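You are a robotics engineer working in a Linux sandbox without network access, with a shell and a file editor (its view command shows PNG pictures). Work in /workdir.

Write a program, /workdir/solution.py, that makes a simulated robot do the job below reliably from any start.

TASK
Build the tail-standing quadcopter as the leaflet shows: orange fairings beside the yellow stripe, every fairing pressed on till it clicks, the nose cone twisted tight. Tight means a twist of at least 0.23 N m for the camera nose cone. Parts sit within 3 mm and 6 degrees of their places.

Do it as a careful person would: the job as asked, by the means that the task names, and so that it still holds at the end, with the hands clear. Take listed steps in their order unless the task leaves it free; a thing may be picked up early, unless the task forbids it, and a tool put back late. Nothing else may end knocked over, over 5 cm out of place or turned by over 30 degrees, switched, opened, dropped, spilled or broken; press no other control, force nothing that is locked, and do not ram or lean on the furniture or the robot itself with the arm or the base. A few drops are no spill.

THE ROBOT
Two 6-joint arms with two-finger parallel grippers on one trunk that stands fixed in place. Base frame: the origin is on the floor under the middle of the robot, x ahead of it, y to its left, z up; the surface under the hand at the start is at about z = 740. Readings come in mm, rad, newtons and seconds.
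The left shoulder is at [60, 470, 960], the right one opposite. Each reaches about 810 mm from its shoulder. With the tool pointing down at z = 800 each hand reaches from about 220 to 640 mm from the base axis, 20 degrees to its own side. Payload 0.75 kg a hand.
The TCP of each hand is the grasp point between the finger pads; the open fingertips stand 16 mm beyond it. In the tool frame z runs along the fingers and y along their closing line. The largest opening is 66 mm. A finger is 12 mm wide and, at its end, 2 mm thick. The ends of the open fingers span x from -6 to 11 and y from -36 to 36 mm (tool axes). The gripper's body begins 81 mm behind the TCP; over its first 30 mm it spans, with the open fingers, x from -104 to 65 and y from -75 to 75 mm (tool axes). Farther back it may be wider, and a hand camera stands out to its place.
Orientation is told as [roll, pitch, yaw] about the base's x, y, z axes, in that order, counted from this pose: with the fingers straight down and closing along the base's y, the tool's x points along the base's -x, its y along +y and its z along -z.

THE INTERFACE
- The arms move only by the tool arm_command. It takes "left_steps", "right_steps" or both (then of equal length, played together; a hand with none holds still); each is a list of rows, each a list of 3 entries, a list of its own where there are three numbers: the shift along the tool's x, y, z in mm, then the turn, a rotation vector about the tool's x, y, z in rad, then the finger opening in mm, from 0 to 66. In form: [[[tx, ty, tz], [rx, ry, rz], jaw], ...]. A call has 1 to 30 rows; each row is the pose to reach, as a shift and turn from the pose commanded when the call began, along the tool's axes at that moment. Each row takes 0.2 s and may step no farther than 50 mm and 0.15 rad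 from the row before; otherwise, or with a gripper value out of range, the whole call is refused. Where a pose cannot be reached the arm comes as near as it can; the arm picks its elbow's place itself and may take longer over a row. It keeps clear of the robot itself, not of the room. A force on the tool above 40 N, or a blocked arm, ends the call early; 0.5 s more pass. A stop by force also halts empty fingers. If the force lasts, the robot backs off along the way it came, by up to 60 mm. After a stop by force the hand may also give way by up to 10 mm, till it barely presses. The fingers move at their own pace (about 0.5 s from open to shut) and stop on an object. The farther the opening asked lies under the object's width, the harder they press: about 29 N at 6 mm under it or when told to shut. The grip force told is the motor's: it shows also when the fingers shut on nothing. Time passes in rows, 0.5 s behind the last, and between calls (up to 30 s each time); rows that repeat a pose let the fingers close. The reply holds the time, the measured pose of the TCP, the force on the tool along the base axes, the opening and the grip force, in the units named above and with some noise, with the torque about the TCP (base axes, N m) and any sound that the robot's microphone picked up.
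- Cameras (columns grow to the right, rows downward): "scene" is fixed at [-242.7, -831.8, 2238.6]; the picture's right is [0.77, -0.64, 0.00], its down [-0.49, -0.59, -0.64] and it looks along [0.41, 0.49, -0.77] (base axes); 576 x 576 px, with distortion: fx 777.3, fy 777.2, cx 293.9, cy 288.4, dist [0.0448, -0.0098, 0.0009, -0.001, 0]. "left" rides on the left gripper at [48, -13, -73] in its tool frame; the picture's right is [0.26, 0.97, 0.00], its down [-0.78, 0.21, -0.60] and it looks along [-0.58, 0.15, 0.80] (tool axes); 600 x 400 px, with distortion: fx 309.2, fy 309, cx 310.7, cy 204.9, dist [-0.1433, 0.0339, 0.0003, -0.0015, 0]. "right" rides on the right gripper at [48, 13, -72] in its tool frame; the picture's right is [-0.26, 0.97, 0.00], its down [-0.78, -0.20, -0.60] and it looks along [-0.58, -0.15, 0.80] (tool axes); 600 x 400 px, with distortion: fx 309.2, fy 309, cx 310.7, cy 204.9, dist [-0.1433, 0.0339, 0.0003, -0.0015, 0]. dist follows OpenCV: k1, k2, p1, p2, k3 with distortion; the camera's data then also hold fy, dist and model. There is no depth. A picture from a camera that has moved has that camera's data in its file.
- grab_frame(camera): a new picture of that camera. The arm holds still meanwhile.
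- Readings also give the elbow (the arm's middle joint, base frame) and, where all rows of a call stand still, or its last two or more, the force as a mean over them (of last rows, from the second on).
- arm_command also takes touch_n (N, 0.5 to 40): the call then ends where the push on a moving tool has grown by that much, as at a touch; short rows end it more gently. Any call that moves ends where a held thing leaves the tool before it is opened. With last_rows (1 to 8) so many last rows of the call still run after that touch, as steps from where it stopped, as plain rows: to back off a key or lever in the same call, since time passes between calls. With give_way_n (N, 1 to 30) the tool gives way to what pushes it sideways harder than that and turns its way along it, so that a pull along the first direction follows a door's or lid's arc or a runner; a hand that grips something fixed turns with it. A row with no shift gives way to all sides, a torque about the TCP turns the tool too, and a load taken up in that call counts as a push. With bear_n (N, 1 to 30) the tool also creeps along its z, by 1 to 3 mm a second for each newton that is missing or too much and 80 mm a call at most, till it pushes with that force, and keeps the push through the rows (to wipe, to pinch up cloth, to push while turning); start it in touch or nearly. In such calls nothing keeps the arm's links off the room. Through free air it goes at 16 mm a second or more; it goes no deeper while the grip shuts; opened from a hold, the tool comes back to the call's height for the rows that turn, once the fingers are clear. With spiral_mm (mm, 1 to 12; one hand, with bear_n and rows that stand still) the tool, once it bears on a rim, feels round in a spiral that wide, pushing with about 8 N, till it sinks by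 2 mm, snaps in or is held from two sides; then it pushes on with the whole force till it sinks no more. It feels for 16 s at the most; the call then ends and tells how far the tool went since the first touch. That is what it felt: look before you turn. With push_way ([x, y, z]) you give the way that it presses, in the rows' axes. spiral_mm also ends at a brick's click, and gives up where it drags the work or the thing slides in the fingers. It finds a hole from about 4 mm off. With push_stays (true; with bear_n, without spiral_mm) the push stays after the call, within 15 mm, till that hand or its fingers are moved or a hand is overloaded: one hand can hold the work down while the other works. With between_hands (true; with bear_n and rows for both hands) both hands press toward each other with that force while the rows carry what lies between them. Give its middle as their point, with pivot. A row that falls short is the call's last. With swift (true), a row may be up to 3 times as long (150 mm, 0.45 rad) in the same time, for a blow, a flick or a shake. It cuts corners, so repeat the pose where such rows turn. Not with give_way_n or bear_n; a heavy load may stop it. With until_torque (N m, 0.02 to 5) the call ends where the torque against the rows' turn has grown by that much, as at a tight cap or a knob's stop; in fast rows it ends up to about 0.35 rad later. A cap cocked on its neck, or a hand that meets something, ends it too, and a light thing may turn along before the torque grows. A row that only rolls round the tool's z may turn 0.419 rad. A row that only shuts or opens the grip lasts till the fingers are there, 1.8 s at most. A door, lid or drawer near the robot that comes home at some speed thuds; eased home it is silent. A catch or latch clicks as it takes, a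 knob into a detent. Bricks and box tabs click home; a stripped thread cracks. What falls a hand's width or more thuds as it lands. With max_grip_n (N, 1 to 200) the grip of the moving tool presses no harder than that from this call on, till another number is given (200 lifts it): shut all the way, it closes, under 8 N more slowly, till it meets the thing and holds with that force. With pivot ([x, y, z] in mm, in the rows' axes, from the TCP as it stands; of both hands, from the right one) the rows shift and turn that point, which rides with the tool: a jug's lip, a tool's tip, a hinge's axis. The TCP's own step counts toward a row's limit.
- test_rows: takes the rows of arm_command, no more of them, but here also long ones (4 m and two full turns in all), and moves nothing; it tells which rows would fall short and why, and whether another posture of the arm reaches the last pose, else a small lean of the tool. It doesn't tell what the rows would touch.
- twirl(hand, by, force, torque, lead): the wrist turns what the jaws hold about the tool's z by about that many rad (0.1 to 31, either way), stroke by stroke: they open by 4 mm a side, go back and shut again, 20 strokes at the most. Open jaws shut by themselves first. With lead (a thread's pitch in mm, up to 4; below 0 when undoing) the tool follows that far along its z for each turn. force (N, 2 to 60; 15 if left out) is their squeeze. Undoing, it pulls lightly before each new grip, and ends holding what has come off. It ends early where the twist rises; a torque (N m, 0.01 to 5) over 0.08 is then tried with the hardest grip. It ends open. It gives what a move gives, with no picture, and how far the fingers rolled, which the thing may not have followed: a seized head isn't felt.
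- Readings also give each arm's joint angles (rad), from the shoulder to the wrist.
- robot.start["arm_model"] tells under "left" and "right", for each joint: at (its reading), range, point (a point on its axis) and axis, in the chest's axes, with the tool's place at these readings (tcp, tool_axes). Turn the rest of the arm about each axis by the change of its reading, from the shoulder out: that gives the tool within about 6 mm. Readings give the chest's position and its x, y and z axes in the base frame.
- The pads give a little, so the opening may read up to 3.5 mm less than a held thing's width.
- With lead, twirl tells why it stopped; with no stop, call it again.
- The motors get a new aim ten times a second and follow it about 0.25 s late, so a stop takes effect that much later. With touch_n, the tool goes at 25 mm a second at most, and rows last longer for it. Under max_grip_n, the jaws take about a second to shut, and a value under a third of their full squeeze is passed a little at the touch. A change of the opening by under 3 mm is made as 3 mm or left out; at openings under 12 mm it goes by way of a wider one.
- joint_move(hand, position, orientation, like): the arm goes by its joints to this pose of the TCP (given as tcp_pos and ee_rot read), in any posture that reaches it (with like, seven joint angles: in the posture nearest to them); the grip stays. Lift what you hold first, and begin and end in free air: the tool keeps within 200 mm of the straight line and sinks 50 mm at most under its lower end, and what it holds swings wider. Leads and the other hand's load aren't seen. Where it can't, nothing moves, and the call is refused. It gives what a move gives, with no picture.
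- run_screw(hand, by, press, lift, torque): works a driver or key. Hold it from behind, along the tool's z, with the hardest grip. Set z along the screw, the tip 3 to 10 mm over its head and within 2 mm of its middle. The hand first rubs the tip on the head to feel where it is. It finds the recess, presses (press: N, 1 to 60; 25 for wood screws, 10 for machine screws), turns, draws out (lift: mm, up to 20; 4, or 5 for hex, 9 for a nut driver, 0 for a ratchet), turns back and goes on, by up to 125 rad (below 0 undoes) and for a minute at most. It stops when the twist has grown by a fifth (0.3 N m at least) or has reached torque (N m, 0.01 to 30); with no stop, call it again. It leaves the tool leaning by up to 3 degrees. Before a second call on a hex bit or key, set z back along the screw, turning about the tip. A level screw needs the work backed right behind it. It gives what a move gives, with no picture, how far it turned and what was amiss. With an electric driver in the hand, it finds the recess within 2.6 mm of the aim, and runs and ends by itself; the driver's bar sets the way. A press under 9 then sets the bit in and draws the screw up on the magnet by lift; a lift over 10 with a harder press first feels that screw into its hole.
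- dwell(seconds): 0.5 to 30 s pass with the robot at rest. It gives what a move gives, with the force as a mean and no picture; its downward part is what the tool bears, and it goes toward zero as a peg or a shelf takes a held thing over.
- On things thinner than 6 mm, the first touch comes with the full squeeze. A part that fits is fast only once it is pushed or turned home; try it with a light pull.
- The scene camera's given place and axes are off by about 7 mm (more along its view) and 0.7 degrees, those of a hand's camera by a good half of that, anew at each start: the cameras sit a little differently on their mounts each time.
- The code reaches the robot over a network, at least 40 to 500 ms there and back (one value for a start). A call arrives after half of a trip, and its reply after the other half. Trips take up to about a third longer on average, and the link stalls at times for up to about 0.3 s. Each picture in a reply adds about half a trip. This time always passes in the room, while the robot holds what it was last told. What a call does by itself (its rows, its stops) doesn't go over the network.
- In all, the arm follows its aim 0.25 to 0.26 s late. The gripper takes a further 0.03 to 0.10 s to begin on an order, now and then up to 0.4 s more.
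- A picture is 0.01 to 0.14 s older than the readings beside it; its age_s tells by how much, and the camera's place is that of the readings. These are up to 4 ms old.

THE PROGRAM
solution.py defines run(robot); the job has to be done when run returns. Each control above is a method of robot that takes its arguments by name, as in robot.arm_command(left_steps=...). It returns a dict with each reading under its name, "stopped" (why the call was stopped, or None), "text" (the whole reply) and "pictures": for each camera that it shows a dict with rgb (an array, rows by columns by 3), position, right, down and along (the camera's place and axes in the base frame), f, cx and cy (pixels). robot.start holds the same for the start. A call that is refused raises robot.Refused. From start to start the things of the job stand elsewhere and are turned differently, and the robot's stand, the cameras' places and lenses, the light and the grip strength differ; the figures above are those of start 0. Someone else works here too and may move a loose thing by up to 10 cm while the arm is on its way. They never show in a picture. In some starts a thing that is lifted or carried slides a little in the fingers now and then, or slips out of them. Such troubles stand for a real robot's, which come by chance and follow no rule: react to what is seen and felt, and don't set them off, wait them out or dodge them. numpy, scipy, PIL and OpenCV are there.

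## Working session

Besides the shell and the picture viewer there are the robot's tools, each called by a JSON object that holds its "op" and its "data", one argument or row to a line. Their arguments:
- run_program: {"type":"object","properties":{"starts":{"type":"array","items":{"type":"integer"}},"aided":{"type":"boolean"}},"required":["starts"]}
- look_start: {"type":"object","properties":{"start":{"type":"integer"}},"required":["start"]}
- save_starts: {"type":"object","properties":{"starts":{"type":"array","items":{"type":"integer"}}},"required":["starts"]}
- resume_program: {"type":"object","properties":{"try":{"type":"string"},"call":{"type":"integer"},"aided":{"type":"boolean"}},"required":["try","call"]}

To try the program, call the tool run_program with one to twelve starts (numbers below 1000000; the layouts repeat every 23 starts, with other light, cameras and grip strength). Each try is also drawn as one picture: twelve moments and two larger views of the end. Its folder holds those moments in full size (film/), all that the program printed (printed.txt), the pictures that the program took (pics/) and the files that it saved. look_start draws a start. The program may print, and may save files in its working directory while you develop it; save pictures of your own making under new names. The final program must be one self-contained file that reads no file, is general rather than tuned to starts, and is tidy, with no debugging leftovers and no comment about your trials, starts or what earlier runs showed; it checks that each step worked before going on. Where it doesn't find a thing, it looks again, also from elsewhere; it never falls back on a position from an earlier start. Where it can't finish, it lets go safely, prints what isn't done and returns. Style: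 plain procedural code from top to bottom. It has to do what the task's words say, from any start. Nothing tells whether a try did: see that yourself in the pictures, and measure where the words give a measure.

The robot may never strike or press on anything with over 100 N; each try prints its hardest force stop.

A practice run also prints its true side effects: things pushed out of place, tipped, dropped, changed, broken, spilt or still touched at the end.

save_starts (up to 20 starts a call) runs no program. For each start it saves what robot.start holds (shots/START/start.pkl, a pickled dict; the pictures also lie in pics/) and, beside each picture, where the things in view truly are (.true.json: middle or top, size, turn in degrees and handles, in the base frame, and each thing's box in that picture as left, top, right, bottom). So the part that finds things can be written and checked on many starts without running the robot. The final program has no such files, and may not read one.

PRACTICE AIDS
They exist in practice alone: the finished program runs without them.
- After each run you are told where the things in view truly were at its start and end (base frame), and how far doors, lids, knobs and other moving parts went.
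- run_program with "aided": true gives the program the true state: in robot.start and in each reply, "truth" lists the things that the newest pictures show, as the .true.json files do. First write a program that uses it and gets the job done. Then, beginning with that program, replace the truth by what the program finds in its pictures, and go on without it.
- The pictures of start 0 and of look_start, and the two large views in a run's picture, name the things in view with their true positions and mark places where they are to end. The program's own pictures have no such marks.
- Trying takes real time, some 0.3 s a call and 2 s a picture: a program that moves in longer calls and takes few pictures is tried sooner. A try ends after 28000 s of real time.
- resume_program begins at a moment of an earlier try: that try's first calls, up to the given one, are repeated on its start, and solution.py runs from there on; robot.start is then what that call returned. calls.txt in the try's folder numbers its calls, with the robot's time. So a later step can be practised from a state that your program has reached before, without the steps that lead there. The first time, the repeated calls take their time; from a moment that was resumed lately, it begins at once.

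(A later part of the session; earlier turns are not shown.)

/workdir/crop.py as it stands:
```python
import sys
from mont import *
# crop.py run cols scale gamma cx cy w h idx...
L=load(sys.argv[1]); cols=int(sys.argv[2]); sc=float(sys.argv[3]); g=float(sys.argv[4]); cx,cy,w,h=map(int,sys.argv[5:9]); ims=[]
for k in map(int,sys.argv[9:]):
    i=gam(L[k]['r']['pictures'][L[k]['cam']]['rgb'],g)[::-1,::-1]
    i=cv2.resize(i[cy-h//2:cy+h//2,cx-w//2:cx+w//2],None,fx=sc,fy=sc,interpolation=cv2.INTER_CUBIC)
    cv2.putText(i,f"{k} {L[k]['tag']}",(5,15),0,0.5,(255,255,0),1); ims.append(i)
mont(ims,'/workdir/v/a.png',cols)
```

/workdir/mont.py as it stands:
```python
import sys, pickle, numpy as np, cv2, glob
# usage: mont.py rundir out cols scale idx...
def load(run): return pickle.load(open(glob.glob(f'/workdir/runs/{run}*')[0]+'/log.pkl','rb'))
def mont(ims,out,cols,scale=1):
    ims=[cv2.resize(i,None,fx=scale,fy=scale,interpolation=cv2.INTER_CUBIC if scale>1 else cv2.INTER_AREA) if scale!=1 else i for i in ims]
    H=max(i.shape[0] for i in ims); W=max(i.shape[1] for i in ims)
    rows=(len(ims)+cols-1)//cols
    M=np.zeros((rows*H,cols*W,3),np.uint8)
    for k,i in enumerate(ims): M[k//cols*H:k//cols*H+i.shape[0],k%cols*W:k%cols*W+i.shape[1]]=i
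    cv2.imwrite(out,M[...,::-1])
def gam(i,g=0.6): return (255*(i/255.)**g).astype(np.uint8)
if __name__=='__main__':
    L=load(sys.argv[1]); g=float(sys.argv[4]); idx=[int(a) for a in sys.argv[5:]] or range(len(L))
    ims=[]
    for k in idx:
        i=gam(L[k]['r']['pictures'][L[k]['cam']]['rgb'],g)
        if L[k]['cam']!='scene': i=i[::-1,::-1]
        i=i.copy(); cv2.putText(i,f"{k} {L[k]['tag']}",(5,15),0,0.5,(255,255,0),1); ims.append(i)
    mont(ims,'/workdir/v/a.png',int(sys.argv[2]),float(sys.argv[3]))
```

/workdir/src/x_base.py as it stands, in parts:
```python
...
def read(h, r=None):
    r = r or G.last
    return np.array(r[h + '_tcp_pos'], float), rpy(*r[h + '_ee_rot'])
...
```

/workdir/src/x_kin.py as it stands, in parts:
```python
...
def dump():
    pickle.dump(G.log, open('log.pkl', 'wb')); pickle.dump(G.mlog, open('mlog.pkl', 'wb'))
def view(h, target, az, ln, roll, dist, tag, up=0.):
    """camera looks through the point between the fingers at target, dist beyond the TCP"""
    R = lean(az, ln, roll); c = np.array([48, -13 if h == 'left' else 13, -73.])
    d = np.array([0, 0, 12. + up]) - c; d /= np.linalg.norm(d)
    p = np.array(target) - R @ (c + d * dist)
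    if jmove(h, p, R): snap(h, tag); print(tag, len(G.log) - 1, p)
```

View /workdir/v/b.png

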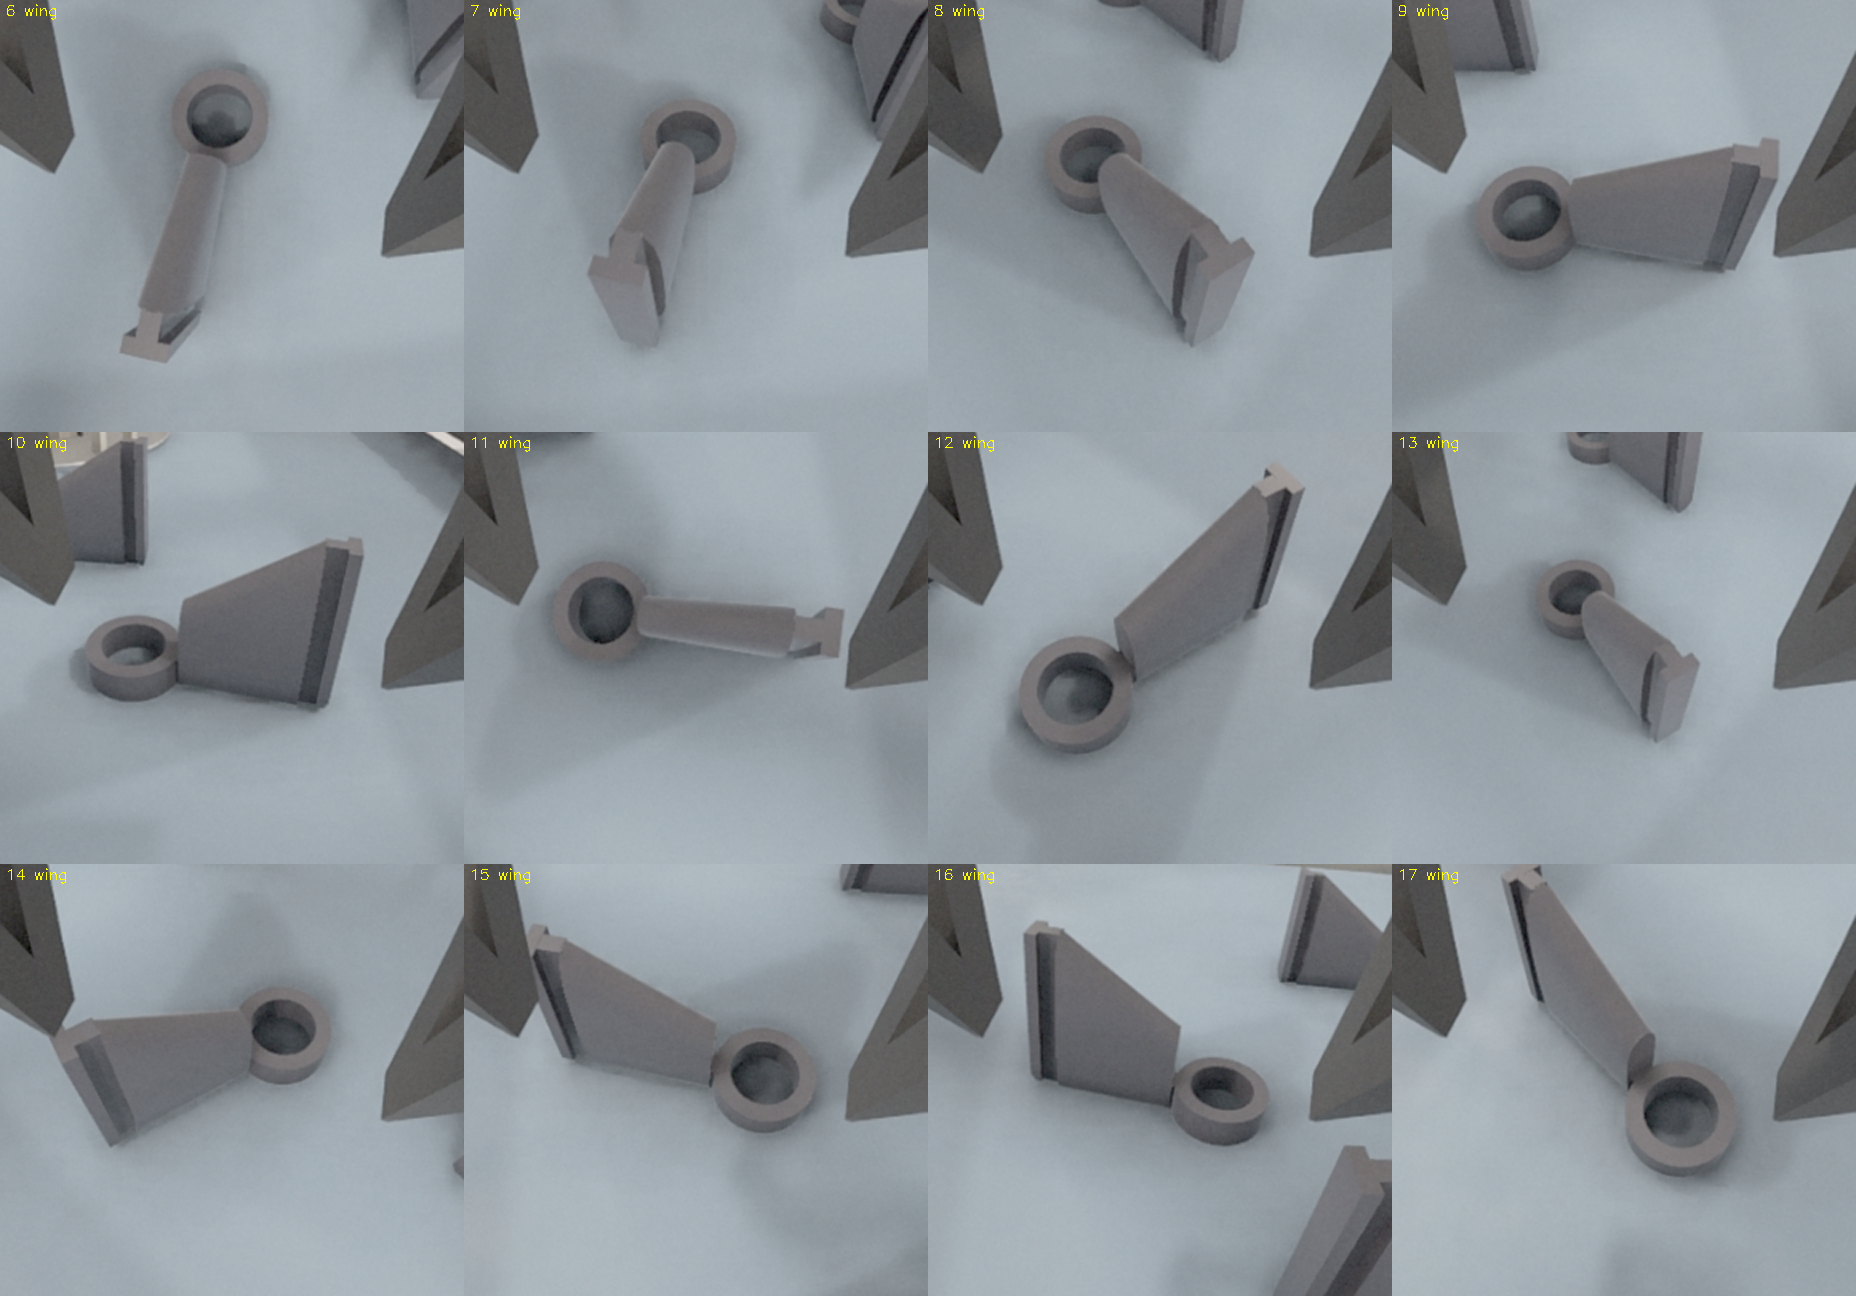

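View /workdir/v/a.png

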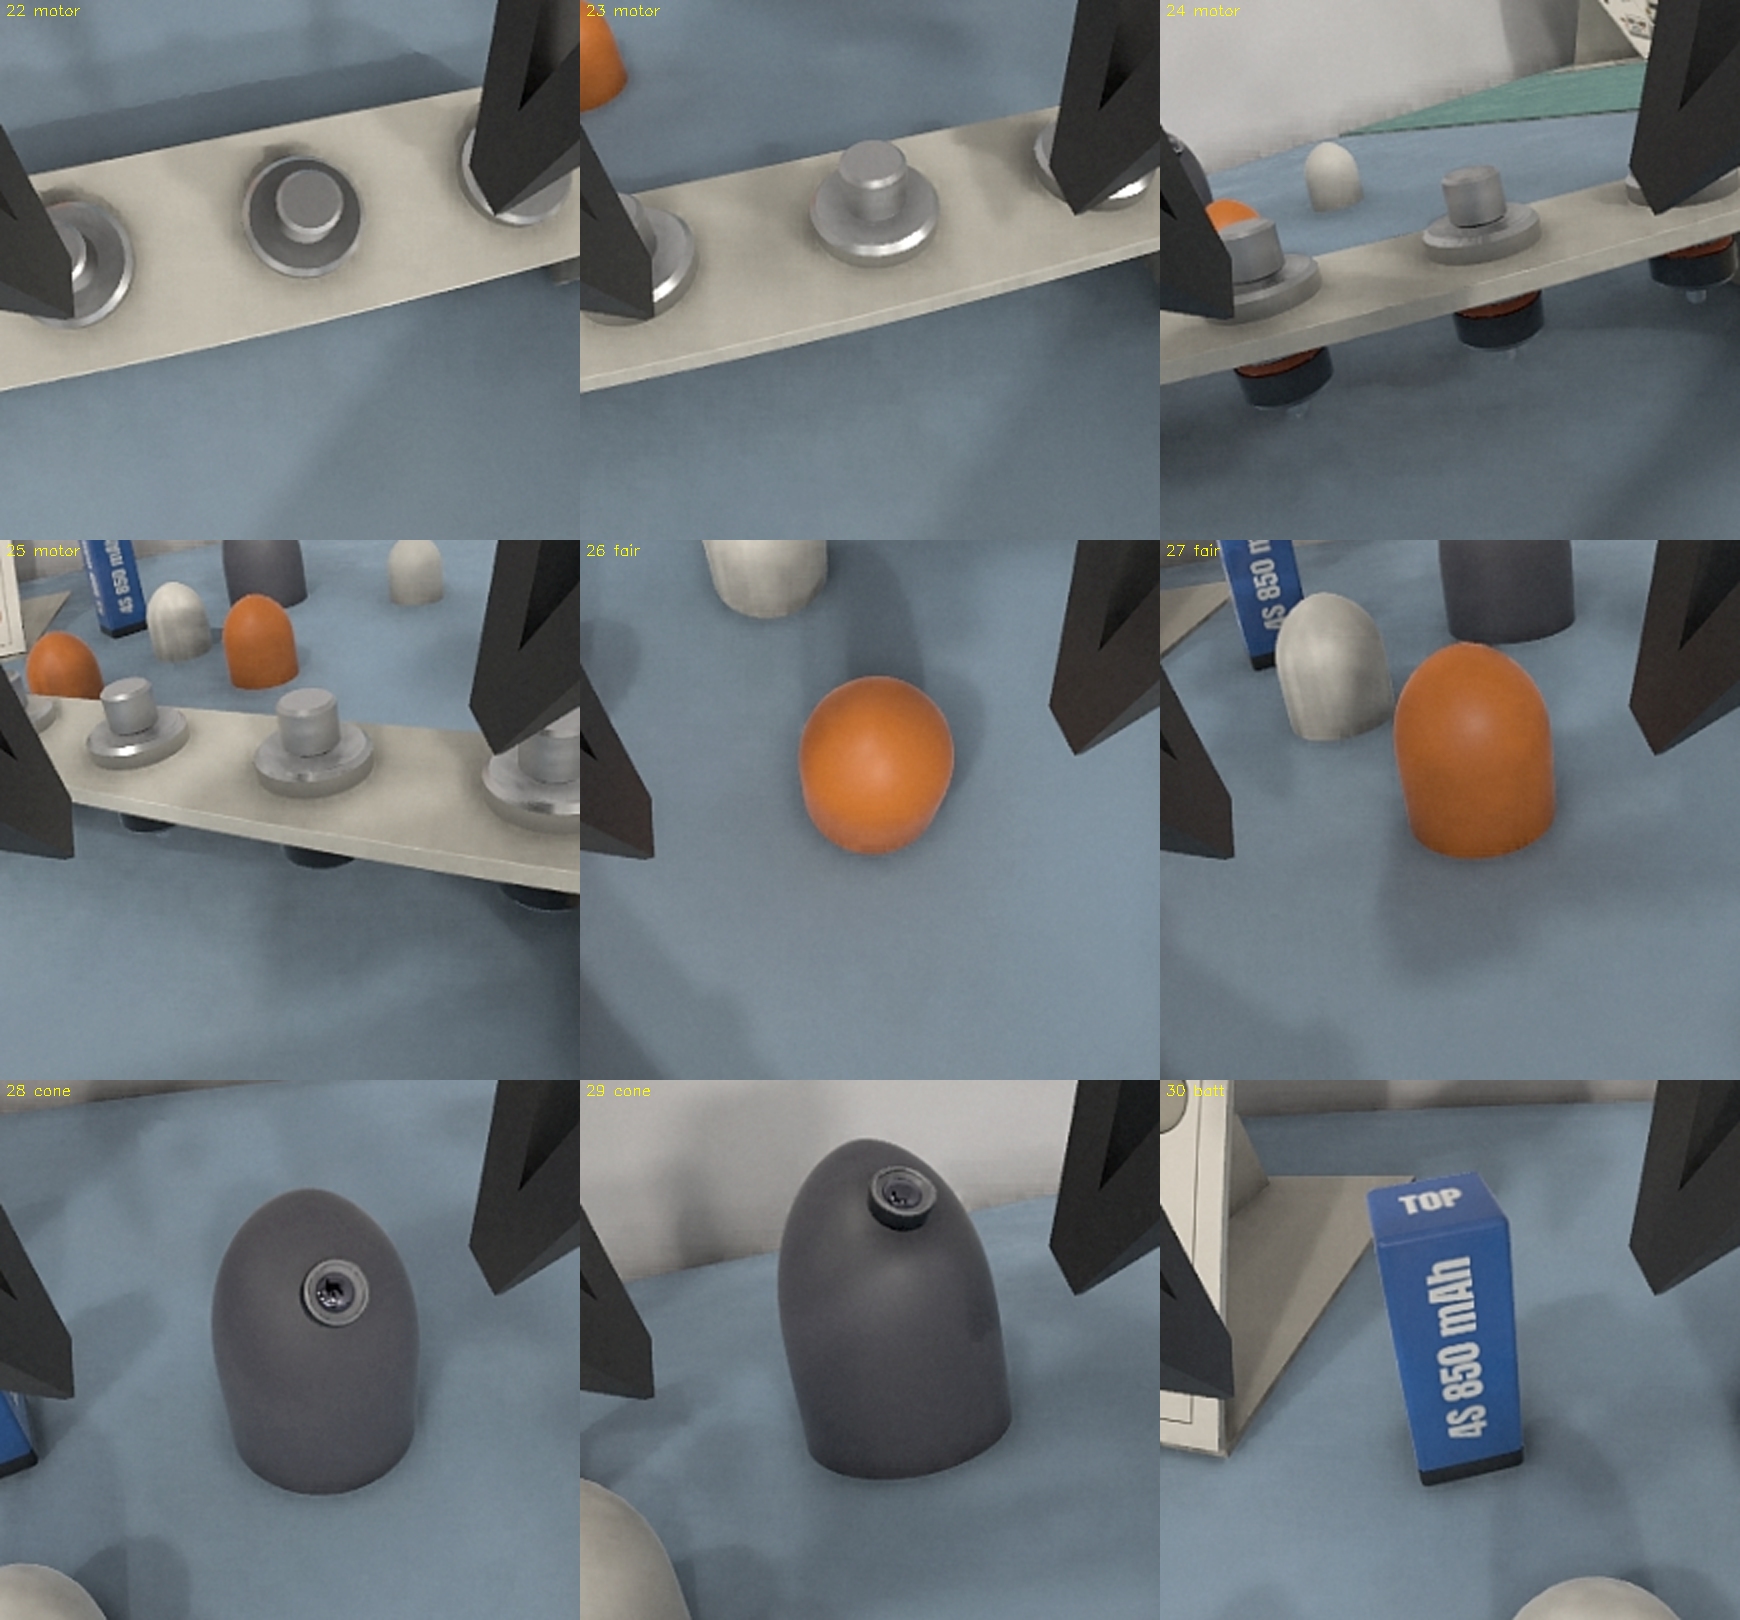

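```bash
cd /workdir
cat > src/vision.py <<'EOF'
# ---------------------------------------------------------------- poses

def turn(vector):
    return Rotation.from_rotvec(vector).as_matrix()


def turn_of(R):
    return Rotation.from_matrix(R).as_rotvec()


def Rx(a):
    return turn([a, 0, 0])


def Ry(a):
    return turn([0, a, 0])


def Rz(a):
    return turn([0, 0, a])


def pose(p=(0, 0, 0), R=np.eye(3)):
    T = np.eye(4)
    T[:3, :3] = R
    T[:3, 3] = p
    return T


def inv(T):
    return pose(-T[:3, :3].T @ T[:3, 3], T[:3, :3].T)


def apply(T, points):
    return np.asarray(points, float) @ T[:3, :3].T + T[:3, 3]


def nudged(T, step):
    """T shifted by step[:3] and turned about its own origin by step[3:], both in base axes."""
    return pose(T[:3, 3] + step[:3], turn(step[3:]) @ T[:3, :3])


def gap(T, start):
    """The step that nudges start into T."""
    return np.r_[T[:3, 3] - start[:3, 3], turn_of(T[:3, :3] @ start[:3, :3].T)]


def unit(v):
    return v / np.maximum(np.linalg.norm(v, axis=-1, keepdims=True), 1e-12)


def wrap(angle, period=2 * np.pi):
    return (angle + period / 2) % period - period / 2


# ---------------------------------------------------------------- shapes

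def new_shape():
    """Edge samples with their tangents, smooth outlines, and convex hulls that hide what lies behind."""
    return dict(points=np.zeros((0, 3)), tangents=np.zeros((0, 3)), lathes=[], lofts=[], hulls=[])


def add_lines(shape, corners, T=np.eye(4), closed=False, step=1.5):
    corners = apply(T, corners)
    ends = np.roll(corners, -1, 0) if closed else corners[1:]
    for a, b in zip(corners, ends):
        n = max(1, int(np.linalg.norm(b - a) / step + 0.137))
        share = (np.arange(n) + 1.0) / (n + 1)
        shape['points'] = np.vstack([shape['points'], a + share[:, None] * (b - a)])
        shape['tangents'] = np.vstack([shape['tangents'], np.tile(unit(b - a), (n, 1))])


def add_arc(shape, radius, z, T=np.eye(4), start=0.0, end=2 * np.pi, step=1.5):
    n = max(8, int(radius * (end - start) / step + 0.137))
    a = start + (np.arange(n) + 0.5) / n * (end - start)
    shape['points'] = np.vstack([shape['points'], apply(T, np.c_[radius * np.cos(a), radius * np.sin(a), z + 0 * a])])
    shape['tangents'] = np.vstack([shape['tangents'], np.c_[-np.sin(a), np.cos(a), 0 * a] @ T[:3, :3].T])


def add_hull(shape, corners, T=np.eye(4)):
    corners = apply(T, corners)
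    planes = ConvexHull(corners).equations
    planes = planes[np.unique(planes.round(3), axis=0, return_index=True)[1]]
    middle = corners.mean(0)
    shape['hulls'].append((planes, middle, np.linalg.norm(corners - middle, axis=1).max(), corners))


def add_box(shape, x, y, z, T=np.eye(4), step=1.5, foot=True):
    ring = [(x[0], y[0]), (x[1], y[0]), (x[1], y[1]), (x[0], y[1])]
    for level in z if foot else z[1:]:
        add_lines(shape, [(a, b, level) for a, b in ring], T, True, step)
    for a, b in ring:
        add_lines(shape, [(a, b, z[0]), (a, b, z[1])], T, step=step)
    add_hull(shape, [(a, b, level) for a, b in ring for level in z], T)


def add_lathe(shape, profile, T=np.eye(4), step=1.5):
    """A convex body of revolution about z; profile lists (radius, z) from the bottom up."""
    profile = np.array(profile, float)
    rows = []
    for a, b in zip(profile, profile[1:]):
        n = max(1, int(np.linalg.norm(b - a) / step + 0.137))
        normal = unit(np.array([b[1] - a[1], a[0] - b[0]]))
        rows += [np.r_[a + (k + 0.5) / n * (b - a), normal] for k in range(n)]
    shape['lathes'].append((np.array(rows), T))
    coarse = profile[np.unique(np.linspace(0, len(profile) - 1, 6).round().astype(int))]
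    a = np.arange(16) * np.pi / 8
    add_hull(shape, np.vstack([np.c_[r * np.cos(a), r * np.sin(a), z + 0 * a] for r, z in coarse]), T)


def add_loft(shape, first, second):
    """A convex body ruled between two closed curves with equally many points."""
    shape['lofts'].append((first, second))
    add_hull(shape, np.vstack([first[::4], second[::4]]))


def edges_seen_from(shape, eye):
    """All edge samples of a shape, with the outlines of its smooth parts as they appear from eye."""
    points, tangents = [shape['points']], [shape['tangents']]
    for rows, T in shape['lathes']:
        local = apply(inv(T), eye)
        r, z, nr, nz = rows.T
        cosine = (nr * r + nz * (z - local[2])) / np.maximum(nr * np.hypot(*local[:2]), 1e-9)
        for side in (-1, 1):
            a = np.arctan2(local[1], local[0]) + side * np.arccos(np.clip(cosine, -1, 1))
            P = np.c_[r * np.cos(a), r * np.sin(a), z]
            tangent = unit(np.cross(np.c_[nr * np.cos(a), nr * np.sin(a), nz], P - local))
            points.append(apply(T, P))
            tangents.append(tangent @ T[:3, :3].T * (np.abs(cosine) < 1)[:, None])
    for first, second in shape['lofts']:
        normals = np.cross(np.roll(first, -1, 0) - first, second - first)
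        front = ((first - eye) * normals).sum(1) > 0
        share = np.linspace(0.03, 0.97, 36)[:, None]
        for k in (np.argmax(front & ~np.roll(front, 1)), np.argmax(~front & np.roll(front, 1))):
            points.append(first[k] + share * (second[k] - first[k]))
            tangents.append(np.tile(unit(second[k] - first[k]), (len(share), 1)))
    return np.vstack(points), np.vstack(tangents)


def hidden(points, eye, bodies, swell=-0.25):
    """Which of the points cannot be seen from eye for the bodies, each a (shape, pose)."""
    out = np.zeros(len(points), bool)
    for shape, T in bodies:
        back = inv(T)
        start = apply(back, eye)
        rays = apply(back, points) - start
        length = np.linalg.norm(rays, axis=1)
        for planes, middle, radius, _ in shape['hulls']:
            along = np.clip(rays @ (middle - start) / length ** 2, 0, 1)
            miss = np.linalg.norm(start + along[:, None] * rays - middle, axis=1)
            near = np.flatnonzero(~out & (miss < radius + max(swell, 0)))
            if len(near) == 0:
                continue
            slope = rays[near] @ planes[:, :3].T
            cross = (swell - planes[:, :3] @ start - planes[:, 3]) / np.where(np.abs(slope) < 1e-9, 1e-9, slope)
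            enter = np.where(slope <= -1e-9, cross, 0).max(1)
            leave = np.where(slope > -1e-9, cross, 1).min(1)
            out[near[enter < np.minimum(leave, 1)]] = True
    return out


# ---------------------------------------------------------------- cameras

def project(lens, X):
    """Pixels of points given in a camera's frame."""
    z = np.maximum(X[..., 2], 1.0)
    x, y = np.clip(X[..., 0] / z, -2, 2), np.clip(X[..., 1] / z, -2, 2)
    k1, k2, p1, p2, k3 = lens['dist']
    r2 = x * x + y * y
    radial = 1 + r2 * (k1 + r2 * (k2 + r2 * k3))
    u = x * radial + 2 * p1 * x * y + p2 * (r2 + 2 * x * x)
    v = y * radial + p1 * (r2 + 2 * y * y) + 2 * p2 * x * y
    return np.stack([lens['f'] * u + lens['cx'], lens['fy'] * v + lens['cy']], -1)


def rays_of(lens, pixels):
    K = np.array([[lens['f'], 0, lens['cx']], [0, lens['fy'], lens['cy']], [0, 0, 1]])
    xy = cv2.undistortPoints(np.asarray(pixels, float).reshape(-1, 1, 2), K, np.asarray(lens['dist'], float))[:, 0]
    return np.c_[xy, np.ones(len(xy))]


def make_view(picture):
    """A picture prepared for measuring, with the camera's pose as it is told."""
    axes = np.column_stack([picture['right'], picture['down'], picture['along']])
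    told = pose(picture['position'], Rotation.from_matrix(axes).as_matrix())
    lens = dict(f=picture['f'], fy=picture.get('fy', picture['f']), cx=picture['cx'], cy=picture['cy'],
                dist=np.asarray(picture.get('dist', np.zeros(5)), float))
    rgb = np.asarray(picture['rgb']).astype(np.float32)
    return dict(rgb=rgb, tone=cv2.GaussianBlur(rgb, (0, 0), 0.6), lens=lens, told=told, T=told.copy(),
                free=np.ones(rgb.shape[:2], bool))


def pixels_of(view, points):
    return project(view['lens'], apply(inv(view['T']), points))


def in_picture(view, pixels, margin=3):
    height, width = view['free'].shape
    u, v = pixels[..., 0], pixels[..., 1]
    inside = (u > margin) & (u < width - 1 - margin) & (v > margin) & (v < height - 1 - margin)
    return inside & view['free'][np.clip(v, 0, height - 1).round().astype(int), np.clip(u, 0, width - 1).round().astype(int)]


def sample(image, pixels):
    grid = pixels.astype(np.float32)
    return cv2.remap(image, grid[..., 0], grid[..., 1], cv2.INTER_LINEAR, borderMode=cv2.BORDER_REPLICATE)


def visible_edges(view, shape, T, bodies):
    """Edge samples of one body that this view should show: indices, points, pixels and normals in the picture."""
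    eye = view['T'][:3, 3]
    points, tangents = edges_seen_from(shape, apply(inv(T), eye))
    to_camera = inv(view['T']) @ T
    X = apply(to_camera, points)
    pixels = project(view['lens'], X)
    along = project(view['lens'], X + 0.1 * tangents @ to_camera[:3, :3].T) - pixels
    speed = np.linalg.norm(along, axis=1) * np.linalg.norm(X, axis=1) / (0.1 * view['lens']['f'])
    keep = np.flatnonzero((X[:, 2] > 15) & (speed > 0.2) & in_picture(view, pixels))
    keep = keep[~hidden(apply(T, points[keep]), eye, bodies)]
    return keep, points[keep], pixels[keep], unit(along[keep, ::-1] * [1, -1])


def edge_strength(view, pixels, normals, reach):
    """Contrast across each edge sample, at half-pixel offsets along its normal."""
    offsets = np.arange(-2 * reach - 4, 2 * reach + 5) * 0.5
    line = pixels[:, None] + offsets[None, :, None] * normals[:, None]
    side = normals[:, None, ::-1] * [1, -1]
    tone = sum(sample(view['tone'], line + k * side) for k in (-1.2, 0, 1.2)) / 3
    change = np.linalg.norm(tone[:, 3:] - tone[:, :-3], axis=2) / np.sqrt(3)
    level = (tone[:, 3:] + tone[:, :-3]).mean(2) / 2
    return (offsets[3:] + offsets[:-3]) / 2, change, level


def find_edges(view, pixels, normals, reach):
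    """Offset to the likeliest edge within reach pixels of each sample, and how much to trust it."""
    offsets, change, level = edge_strength(view, pixels, normals, int(np.ceil(reach)))
    middle = change[:, 1:-1]
    clear = np.clip((middle - 1.0) / (4 + 0.06 * level[:, 1:-1]), 0, None)
    peak = (middle >= change[:, :-2]) & (middle > change[:, 2:])
    worth = peak * clear / (1 + 0.5 * clear) * np.exp(-(offsets[1:-1] / reach) ** 2)
    k = worth.argmax(1)
    n = np.arange(len(k))
    a, b, c = change[n, k], change[n, k + 1], change[n, k + 2]
    offset = offsets[k + 1] + 0.5 * np.clip(0.5 * (a - c) / np.minimum(a - 2 * b + c, -1e-6), -0.5, 0.5)
    return offset, np.minimum(clear[n, k], 1) ** 2 * (worth[n, k] > 0)


def pixel_slopes(view, points, normals):
    """How far each point moves along its normal in the picture per mm along the base axes."""
    base = pixels_of(view, points)
    return np.stack([((pixels_of(view, points + 0.01 * axis) - base) * normals).sum(1) / 0.01 for axis in np.eye(3)], 1)
EOF
cat > dev.py <<'EOF'
import numpy as np, cv2, pickle, glob, time, json, sys
from scipy.spatial.transform import Rotation
from scipy.spatial import ConvexHull
from scipy.optimize import least_squares
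np.set_printoptions(suppress=True, precision=2, linewidth=200)
exec(open('/workdir/src/vision.py').read())
from mont import load, mont, gam
def overlay(view,bodies,scale=3,box=None,g=0.6,flip=True,colors=[(255,0,0),(0,255,0),(255,255,0),(0,255,255),(255,0,255)]):
    im=gam(view['rgb'].astype(np.uint8),g)
    im=cv2.resize(im,None,fx=scale,fy=scale,interpolation=cv2.INTER_CUBIC)
    for i,(s,T) in enumerate(bodies):
        _,_,uv,n=visible_edges(view,s,T,bodies)
        for u in uv:
            p=((u+0.5)*scale-0.5).round().astype(int); cv2.circle(im,(int(p[0]),int(p[1])),1 if scale>=3 else 0,colors[i%len(colors)],-1)
    if flip: im=im[::-1,::-1]
    if box is not None:
        cx,cy,w,h=box; im=im[int((cy-h/2)*scale):int((cy+h/2)*scale),int((cx-w/2)*scale):int((cx+w/2)*scale)]
    return np.ascontiguousarray(im)
EOF
cat > t1.py <<'EOF'
from dev import *
def jig(p):
    s=new_shape()
    add_arc(s,p['Rp'],p['zp'],step=4)
    add_lathe(s,[(p['Rb'],p['zb']),(p['Rb'],p['zs'])]); add_lathe(s,[(p['Rs'],p['zs']),(p['Rs'],p['zt']-p['ch']),(p['Rs']-p['ch'],p['zt'])])
    for k in range(4):
        T=pose(R=Rz(np.pi/4+k*np.pi/2))
        for sg in (-1,1):
            add_box(s,(p['px0'],p['px1']),sorted((sg*p['py0'],sg*p['py1'])),(p['zp'],p['pz']),T,step=2.5,foot=False)
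        n=p['neck']/2; h=p['head']/2; Rt=p['Rs']-p['ch']
        xo=np.sqrt(Rt**2-n*n); xb=np.sqrt(p['Rb']**2-n*n)
        add_lines(s,[(x,y,p['zt']) for x,y in [(xo,-n),(p['s1'],-n),(p['s1'],-h),(p['s0'],-h),(p['s0'],h),(p['s1'],h),(p['s1'],n),(xo,n)]],T,step=1.2)
        add_lines(s,[(p['bay']/2,-p['bay']/2,p['zt']),(p['bay']/2,p['bay']/2,p['zt'])],T)
        for sg in (-1,1): add_lines(s,[(xb,sg*n,p['zs']),(xb,sg*n,p['zw'])],T)
        a=np.arcsin(n/Rt); add_arc(s,Rt,p['zt'],T,a,np.pi/2-a)
        a=np.arcsin(n/p['Rb']); add_arc(s,p['Rb'],p['zs'],T,a,np.pi/2-a)
        add_arc(s,p['sr'],p['zp']+p['sh'],pose(Rz(k*np.pi/2)@[p['sd'],0,0]))
    add_lines(s,[(-p['yx'],-p['yw'],p['y0']),(-p['yx'],p['yw'],p['y0']),(-p['yx'],p['yw'],p['y1']),(-p['yx'],-p['yw'],p['y1'])],closed=True)
    return s
P=dict(Rp=100,zp=6,Rb=28,zb=66,zs=131,Rs=25,zt=137,ch=0.6,px0=85,px1=98,py0=12,py1=17,pz=67,neck=7,head=13.5,s0=17.5,s1=22.5,bay=29.5,zw=67,sr=1.3,sh=1,sd=85,yx=28,yw=7,y0=73,y1=125)
if __name__=='__main__':
    L=load('005'); ims=[]
    for k in [0,2,4,18,20,5]:
        v=make_view(L[k]['r']['pictures'][L[k]['cam']])
        ims.append(overlay(v,[(jig(P),pose([525,0,740]))],1.0*2,(300,200,450,400)))
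    mont(ims,'v/a.png',3,0.66)
EOF
python3 t1.py
```

```text
(no output)
```

View /workdir/v/a.png

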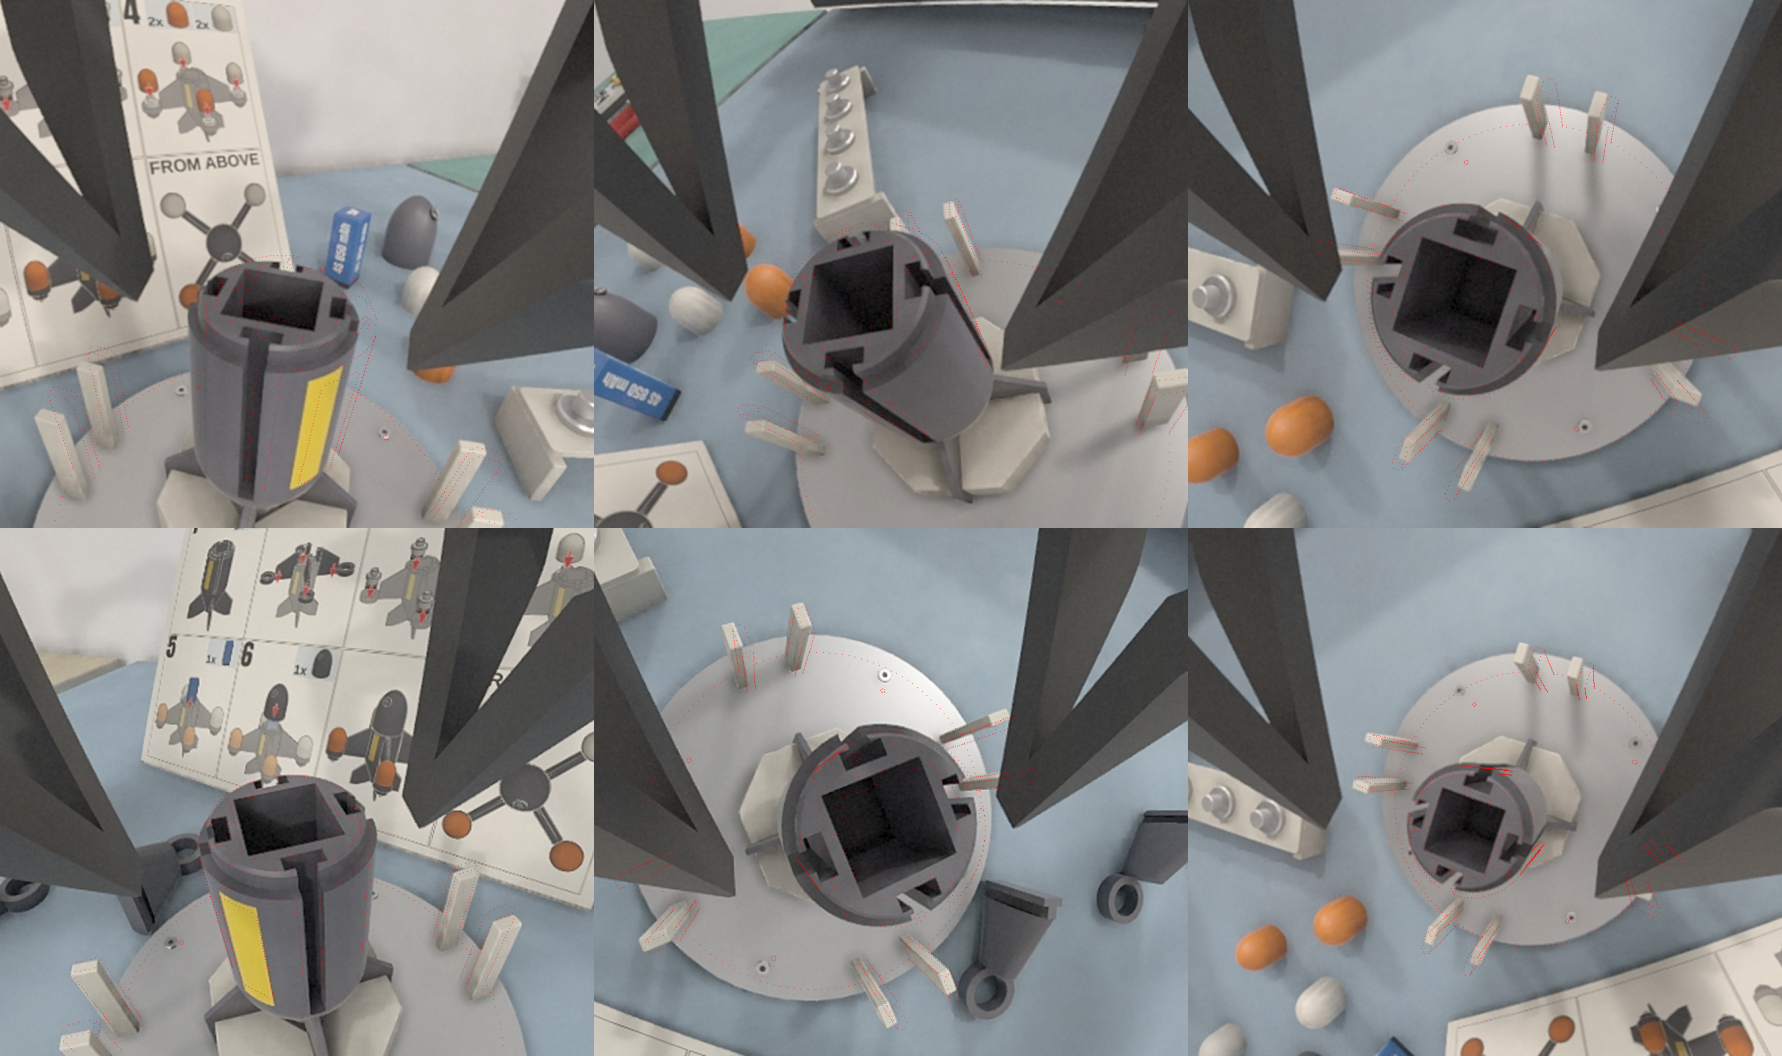

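```bash
cd /workdir; cat > calib.py <<'EOF'
from dev import *
def finger_masks(Ls):
    M={}
    for c in ('left','right'):
        ims=[e['r']['pictures'][c]['rgb'].astype(np.float32).mean(2) for L in Ls for e in L if e['cam']==c]
        if not ims: continue
        m=(np.percentile(ims,85,axis=0)<62).astype(np.uint8)
        m=cv2.morphologyEx(m,cv2.MORPH_OPEN,np.ones((3,3)))
        M[c]=cv2.dilate(m,np.ones((9,9)))==0
    return M
def calib(views,build,P,free,reaches,prior=(5,0.05),verbose=True,sig=0.5,pprior=3.):
    """views: each has 'B' = pose of the body; fits camera poses and params"""
    for reach,fp in reaches:
        s=build(P); fr=free if fp else []
        S2=[build({**P,k:P[k]+0.01}) for k in fr]
        n=len(fr)+6*len(views); H=np.zeros((n,n)); g=np.zeros(n); st=[]
        for i,v in enumerate(views):
            T=v['B']; keep,pts,uv,nr=visible_edges(v,s,T,[(s,T)]+v.get('others',[]))
            off,w=find_edges(v,uv,nr,reach)
            W=apply(T,pts); sl=pixel_slopes(v,W,nr); eye=apply(inv(T),v['T'][:3,3])
            J=np.zeros((len(W),n)); o=len(fr)+6*i
            J[:,o:o+3]=-sl; J[:,o+3:o+6]=-np.cross(W-v['T'][:3,3],sl)
            for j,s2 in enumerate(S2):
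                p2=edges_seen_from(s2,eye)[0]
                if len(p2)!=len(edges_seen_from(s,eye)[0]): continue
                d=(p2[keep]-pts)/0.01; d[np.linalg.norm(d,axis=1)>20]=0
                J[:,j]=((d@T[:3,:3].T)*sl).sum(1)
            st.append((J,off,w,o))
        x=np.zeros(n)
        for it in range(6):
            H=np.zeros((n,n)); g=np.zeros(n); c=max(sig,reach/(1.5+it))
            for v,(J,off,w,o) in zip(views,st):
                r=off-J@x; ww=w/(1+(r/c)**2)**2/c**2/4
                H+=J.T@(J*ww[:,None]); g+=J.T@(ww*off)
                pr=1/np.repeat(prior,3)**2; H[o:o+6,o:o+6]+=np.diag(pr); g[o:o+6]-=pr*gap(v['T'],v['told'])
            H[:len(fr),:len(fr)]+=np.eye(len(fr))/pprior**2
            x=np.linalg.solve(H,g)
        for j,k in enumerate(fr): P[k]+=x[j]
        q=[]
        for v,(J,off,w,o) in zip(views,st):
            v['T']=nudged(v['T'],x[o:o+6]); r=off-J@x; q.append(((np.abs(r)<0.6)*w).sum()/w.sum())
    if verbose:
        print(np.array(q)); sd=np.sqrt(np.diag(np.linalg.inv(H)))
        print({k:round(float(P[k]),2) for k in P})
    return P
EOF
cat > t2.py <<'EOF'
from calib import *
from t1 import jig,P
L4=load('004'); L=load('005'); M=finger_masks([L4,L])
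pickle.dump(M,open('masks0.pkl','wb'))
E=[L[k] for k in [0,1,2,3,4,5,18,19,20,21]]+[L4[k] for k in [9,11,12,13,14]]
V=[]
for e in E:
    v=make_view(e['r']['pictures'][e['cam']]); v['free']=M[e['cam']]; v['B']=pose([525,0,740]); V.append(v)
P.update(Rp=110,sd=95)
free=[k for k in P if k not in ('zt','Rb','zb')]
t=time.time()
calib(V,jig,P,free,[(14,0),(12,0),(10,0),(8,0),(6,0),(6,1),(4,1),(4,1),(3,1),(3,1),(2,1),(2,1),(1.5,1),(1.5,1)])
print(time.time()-t)
for v in V:
    d=gap(v['T'],v['told']); print(d[:3],np.degrees(d[3:]))
pickle.dump((P,[v['T'] for v in V]),open('jig.pkl','wb'))
mont([overlay(V[k],[(jig(P),V[k]['B'])],3,(290,260,300,280)) for k in [0,2,8,11]],'v/a.png',2)
EOF
python3 t2.py
```

```text
[0.84 0.72 0.8  0.84 0.78 0.88 0.84 0.85 0.77 0.83 0.44 0.35 0.36 0.33 0.43]
{'Rp': 107.45, 'zp': 5.29, 'Rb': 28.0, 'zb': 66.0, 'zs': 130.98, 'Rs': 24.57, 'zt': 137.0, 'ch': -0.2, 'px0': 84.56, 'px1': 95.91, 'py0': 13.06, 'py1': 18.65, 'pz': 65.3, 'neck': 5.83, 'head': 11.86, 's0': 17.61, 's1': 22.51, 'bay': 28.27, 'zw': 66.99, 'sr': 1.42, 'sh': 2.44, 'sd': 92.08, 'yx': 27.57, 'yw': 6.42, 'y0': 70.49, 'y1': 126.43}
5.266538619995117
[-1.27 -1.07 -0.71] [ 0.37 -1.69 -3.14]
[-1.29 -1.27 -1.31] [-0.12 -1.54 -3.36]
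[-1.44 -2.33  0.58] [ 0.27 -2.01 -3.11]
[-2.61 -1.97  1.21] [ 0.39 -2.3  -2.84]
[-2.73 -1.9   1.34] [ 0.43 -2.32 -2.79]
[-2.92 -1.85  2.19] [ 0.61 -2.51 -2.63]
[ 0.44  2.42 -5.51] [ 0.26 -1.23  0.08]
[-1.09  6.56 -3.02] [-0.57 -0.46  0.15]
[-1.7  6.6 -3. ] [-0.69 -0.62  0.11]
[ 0.56  5.34 -3.21] [-0.12 -0.49  0.35]
[ 1.92  0.08 -2.12] [-1.05  0.9   1.06]
[10.6  -0.82 -5.16] [-3.17  0.77  0.92]
[ 2.22 -4.21 -6.25] [-2.48 -0.2   1.1 ]
[-5.5   1.23  2.79] [-0.87  1.22  1.03]
[ 1.93 -4.35 -5.21] [ 1.37 -1.9  -2.72]
```

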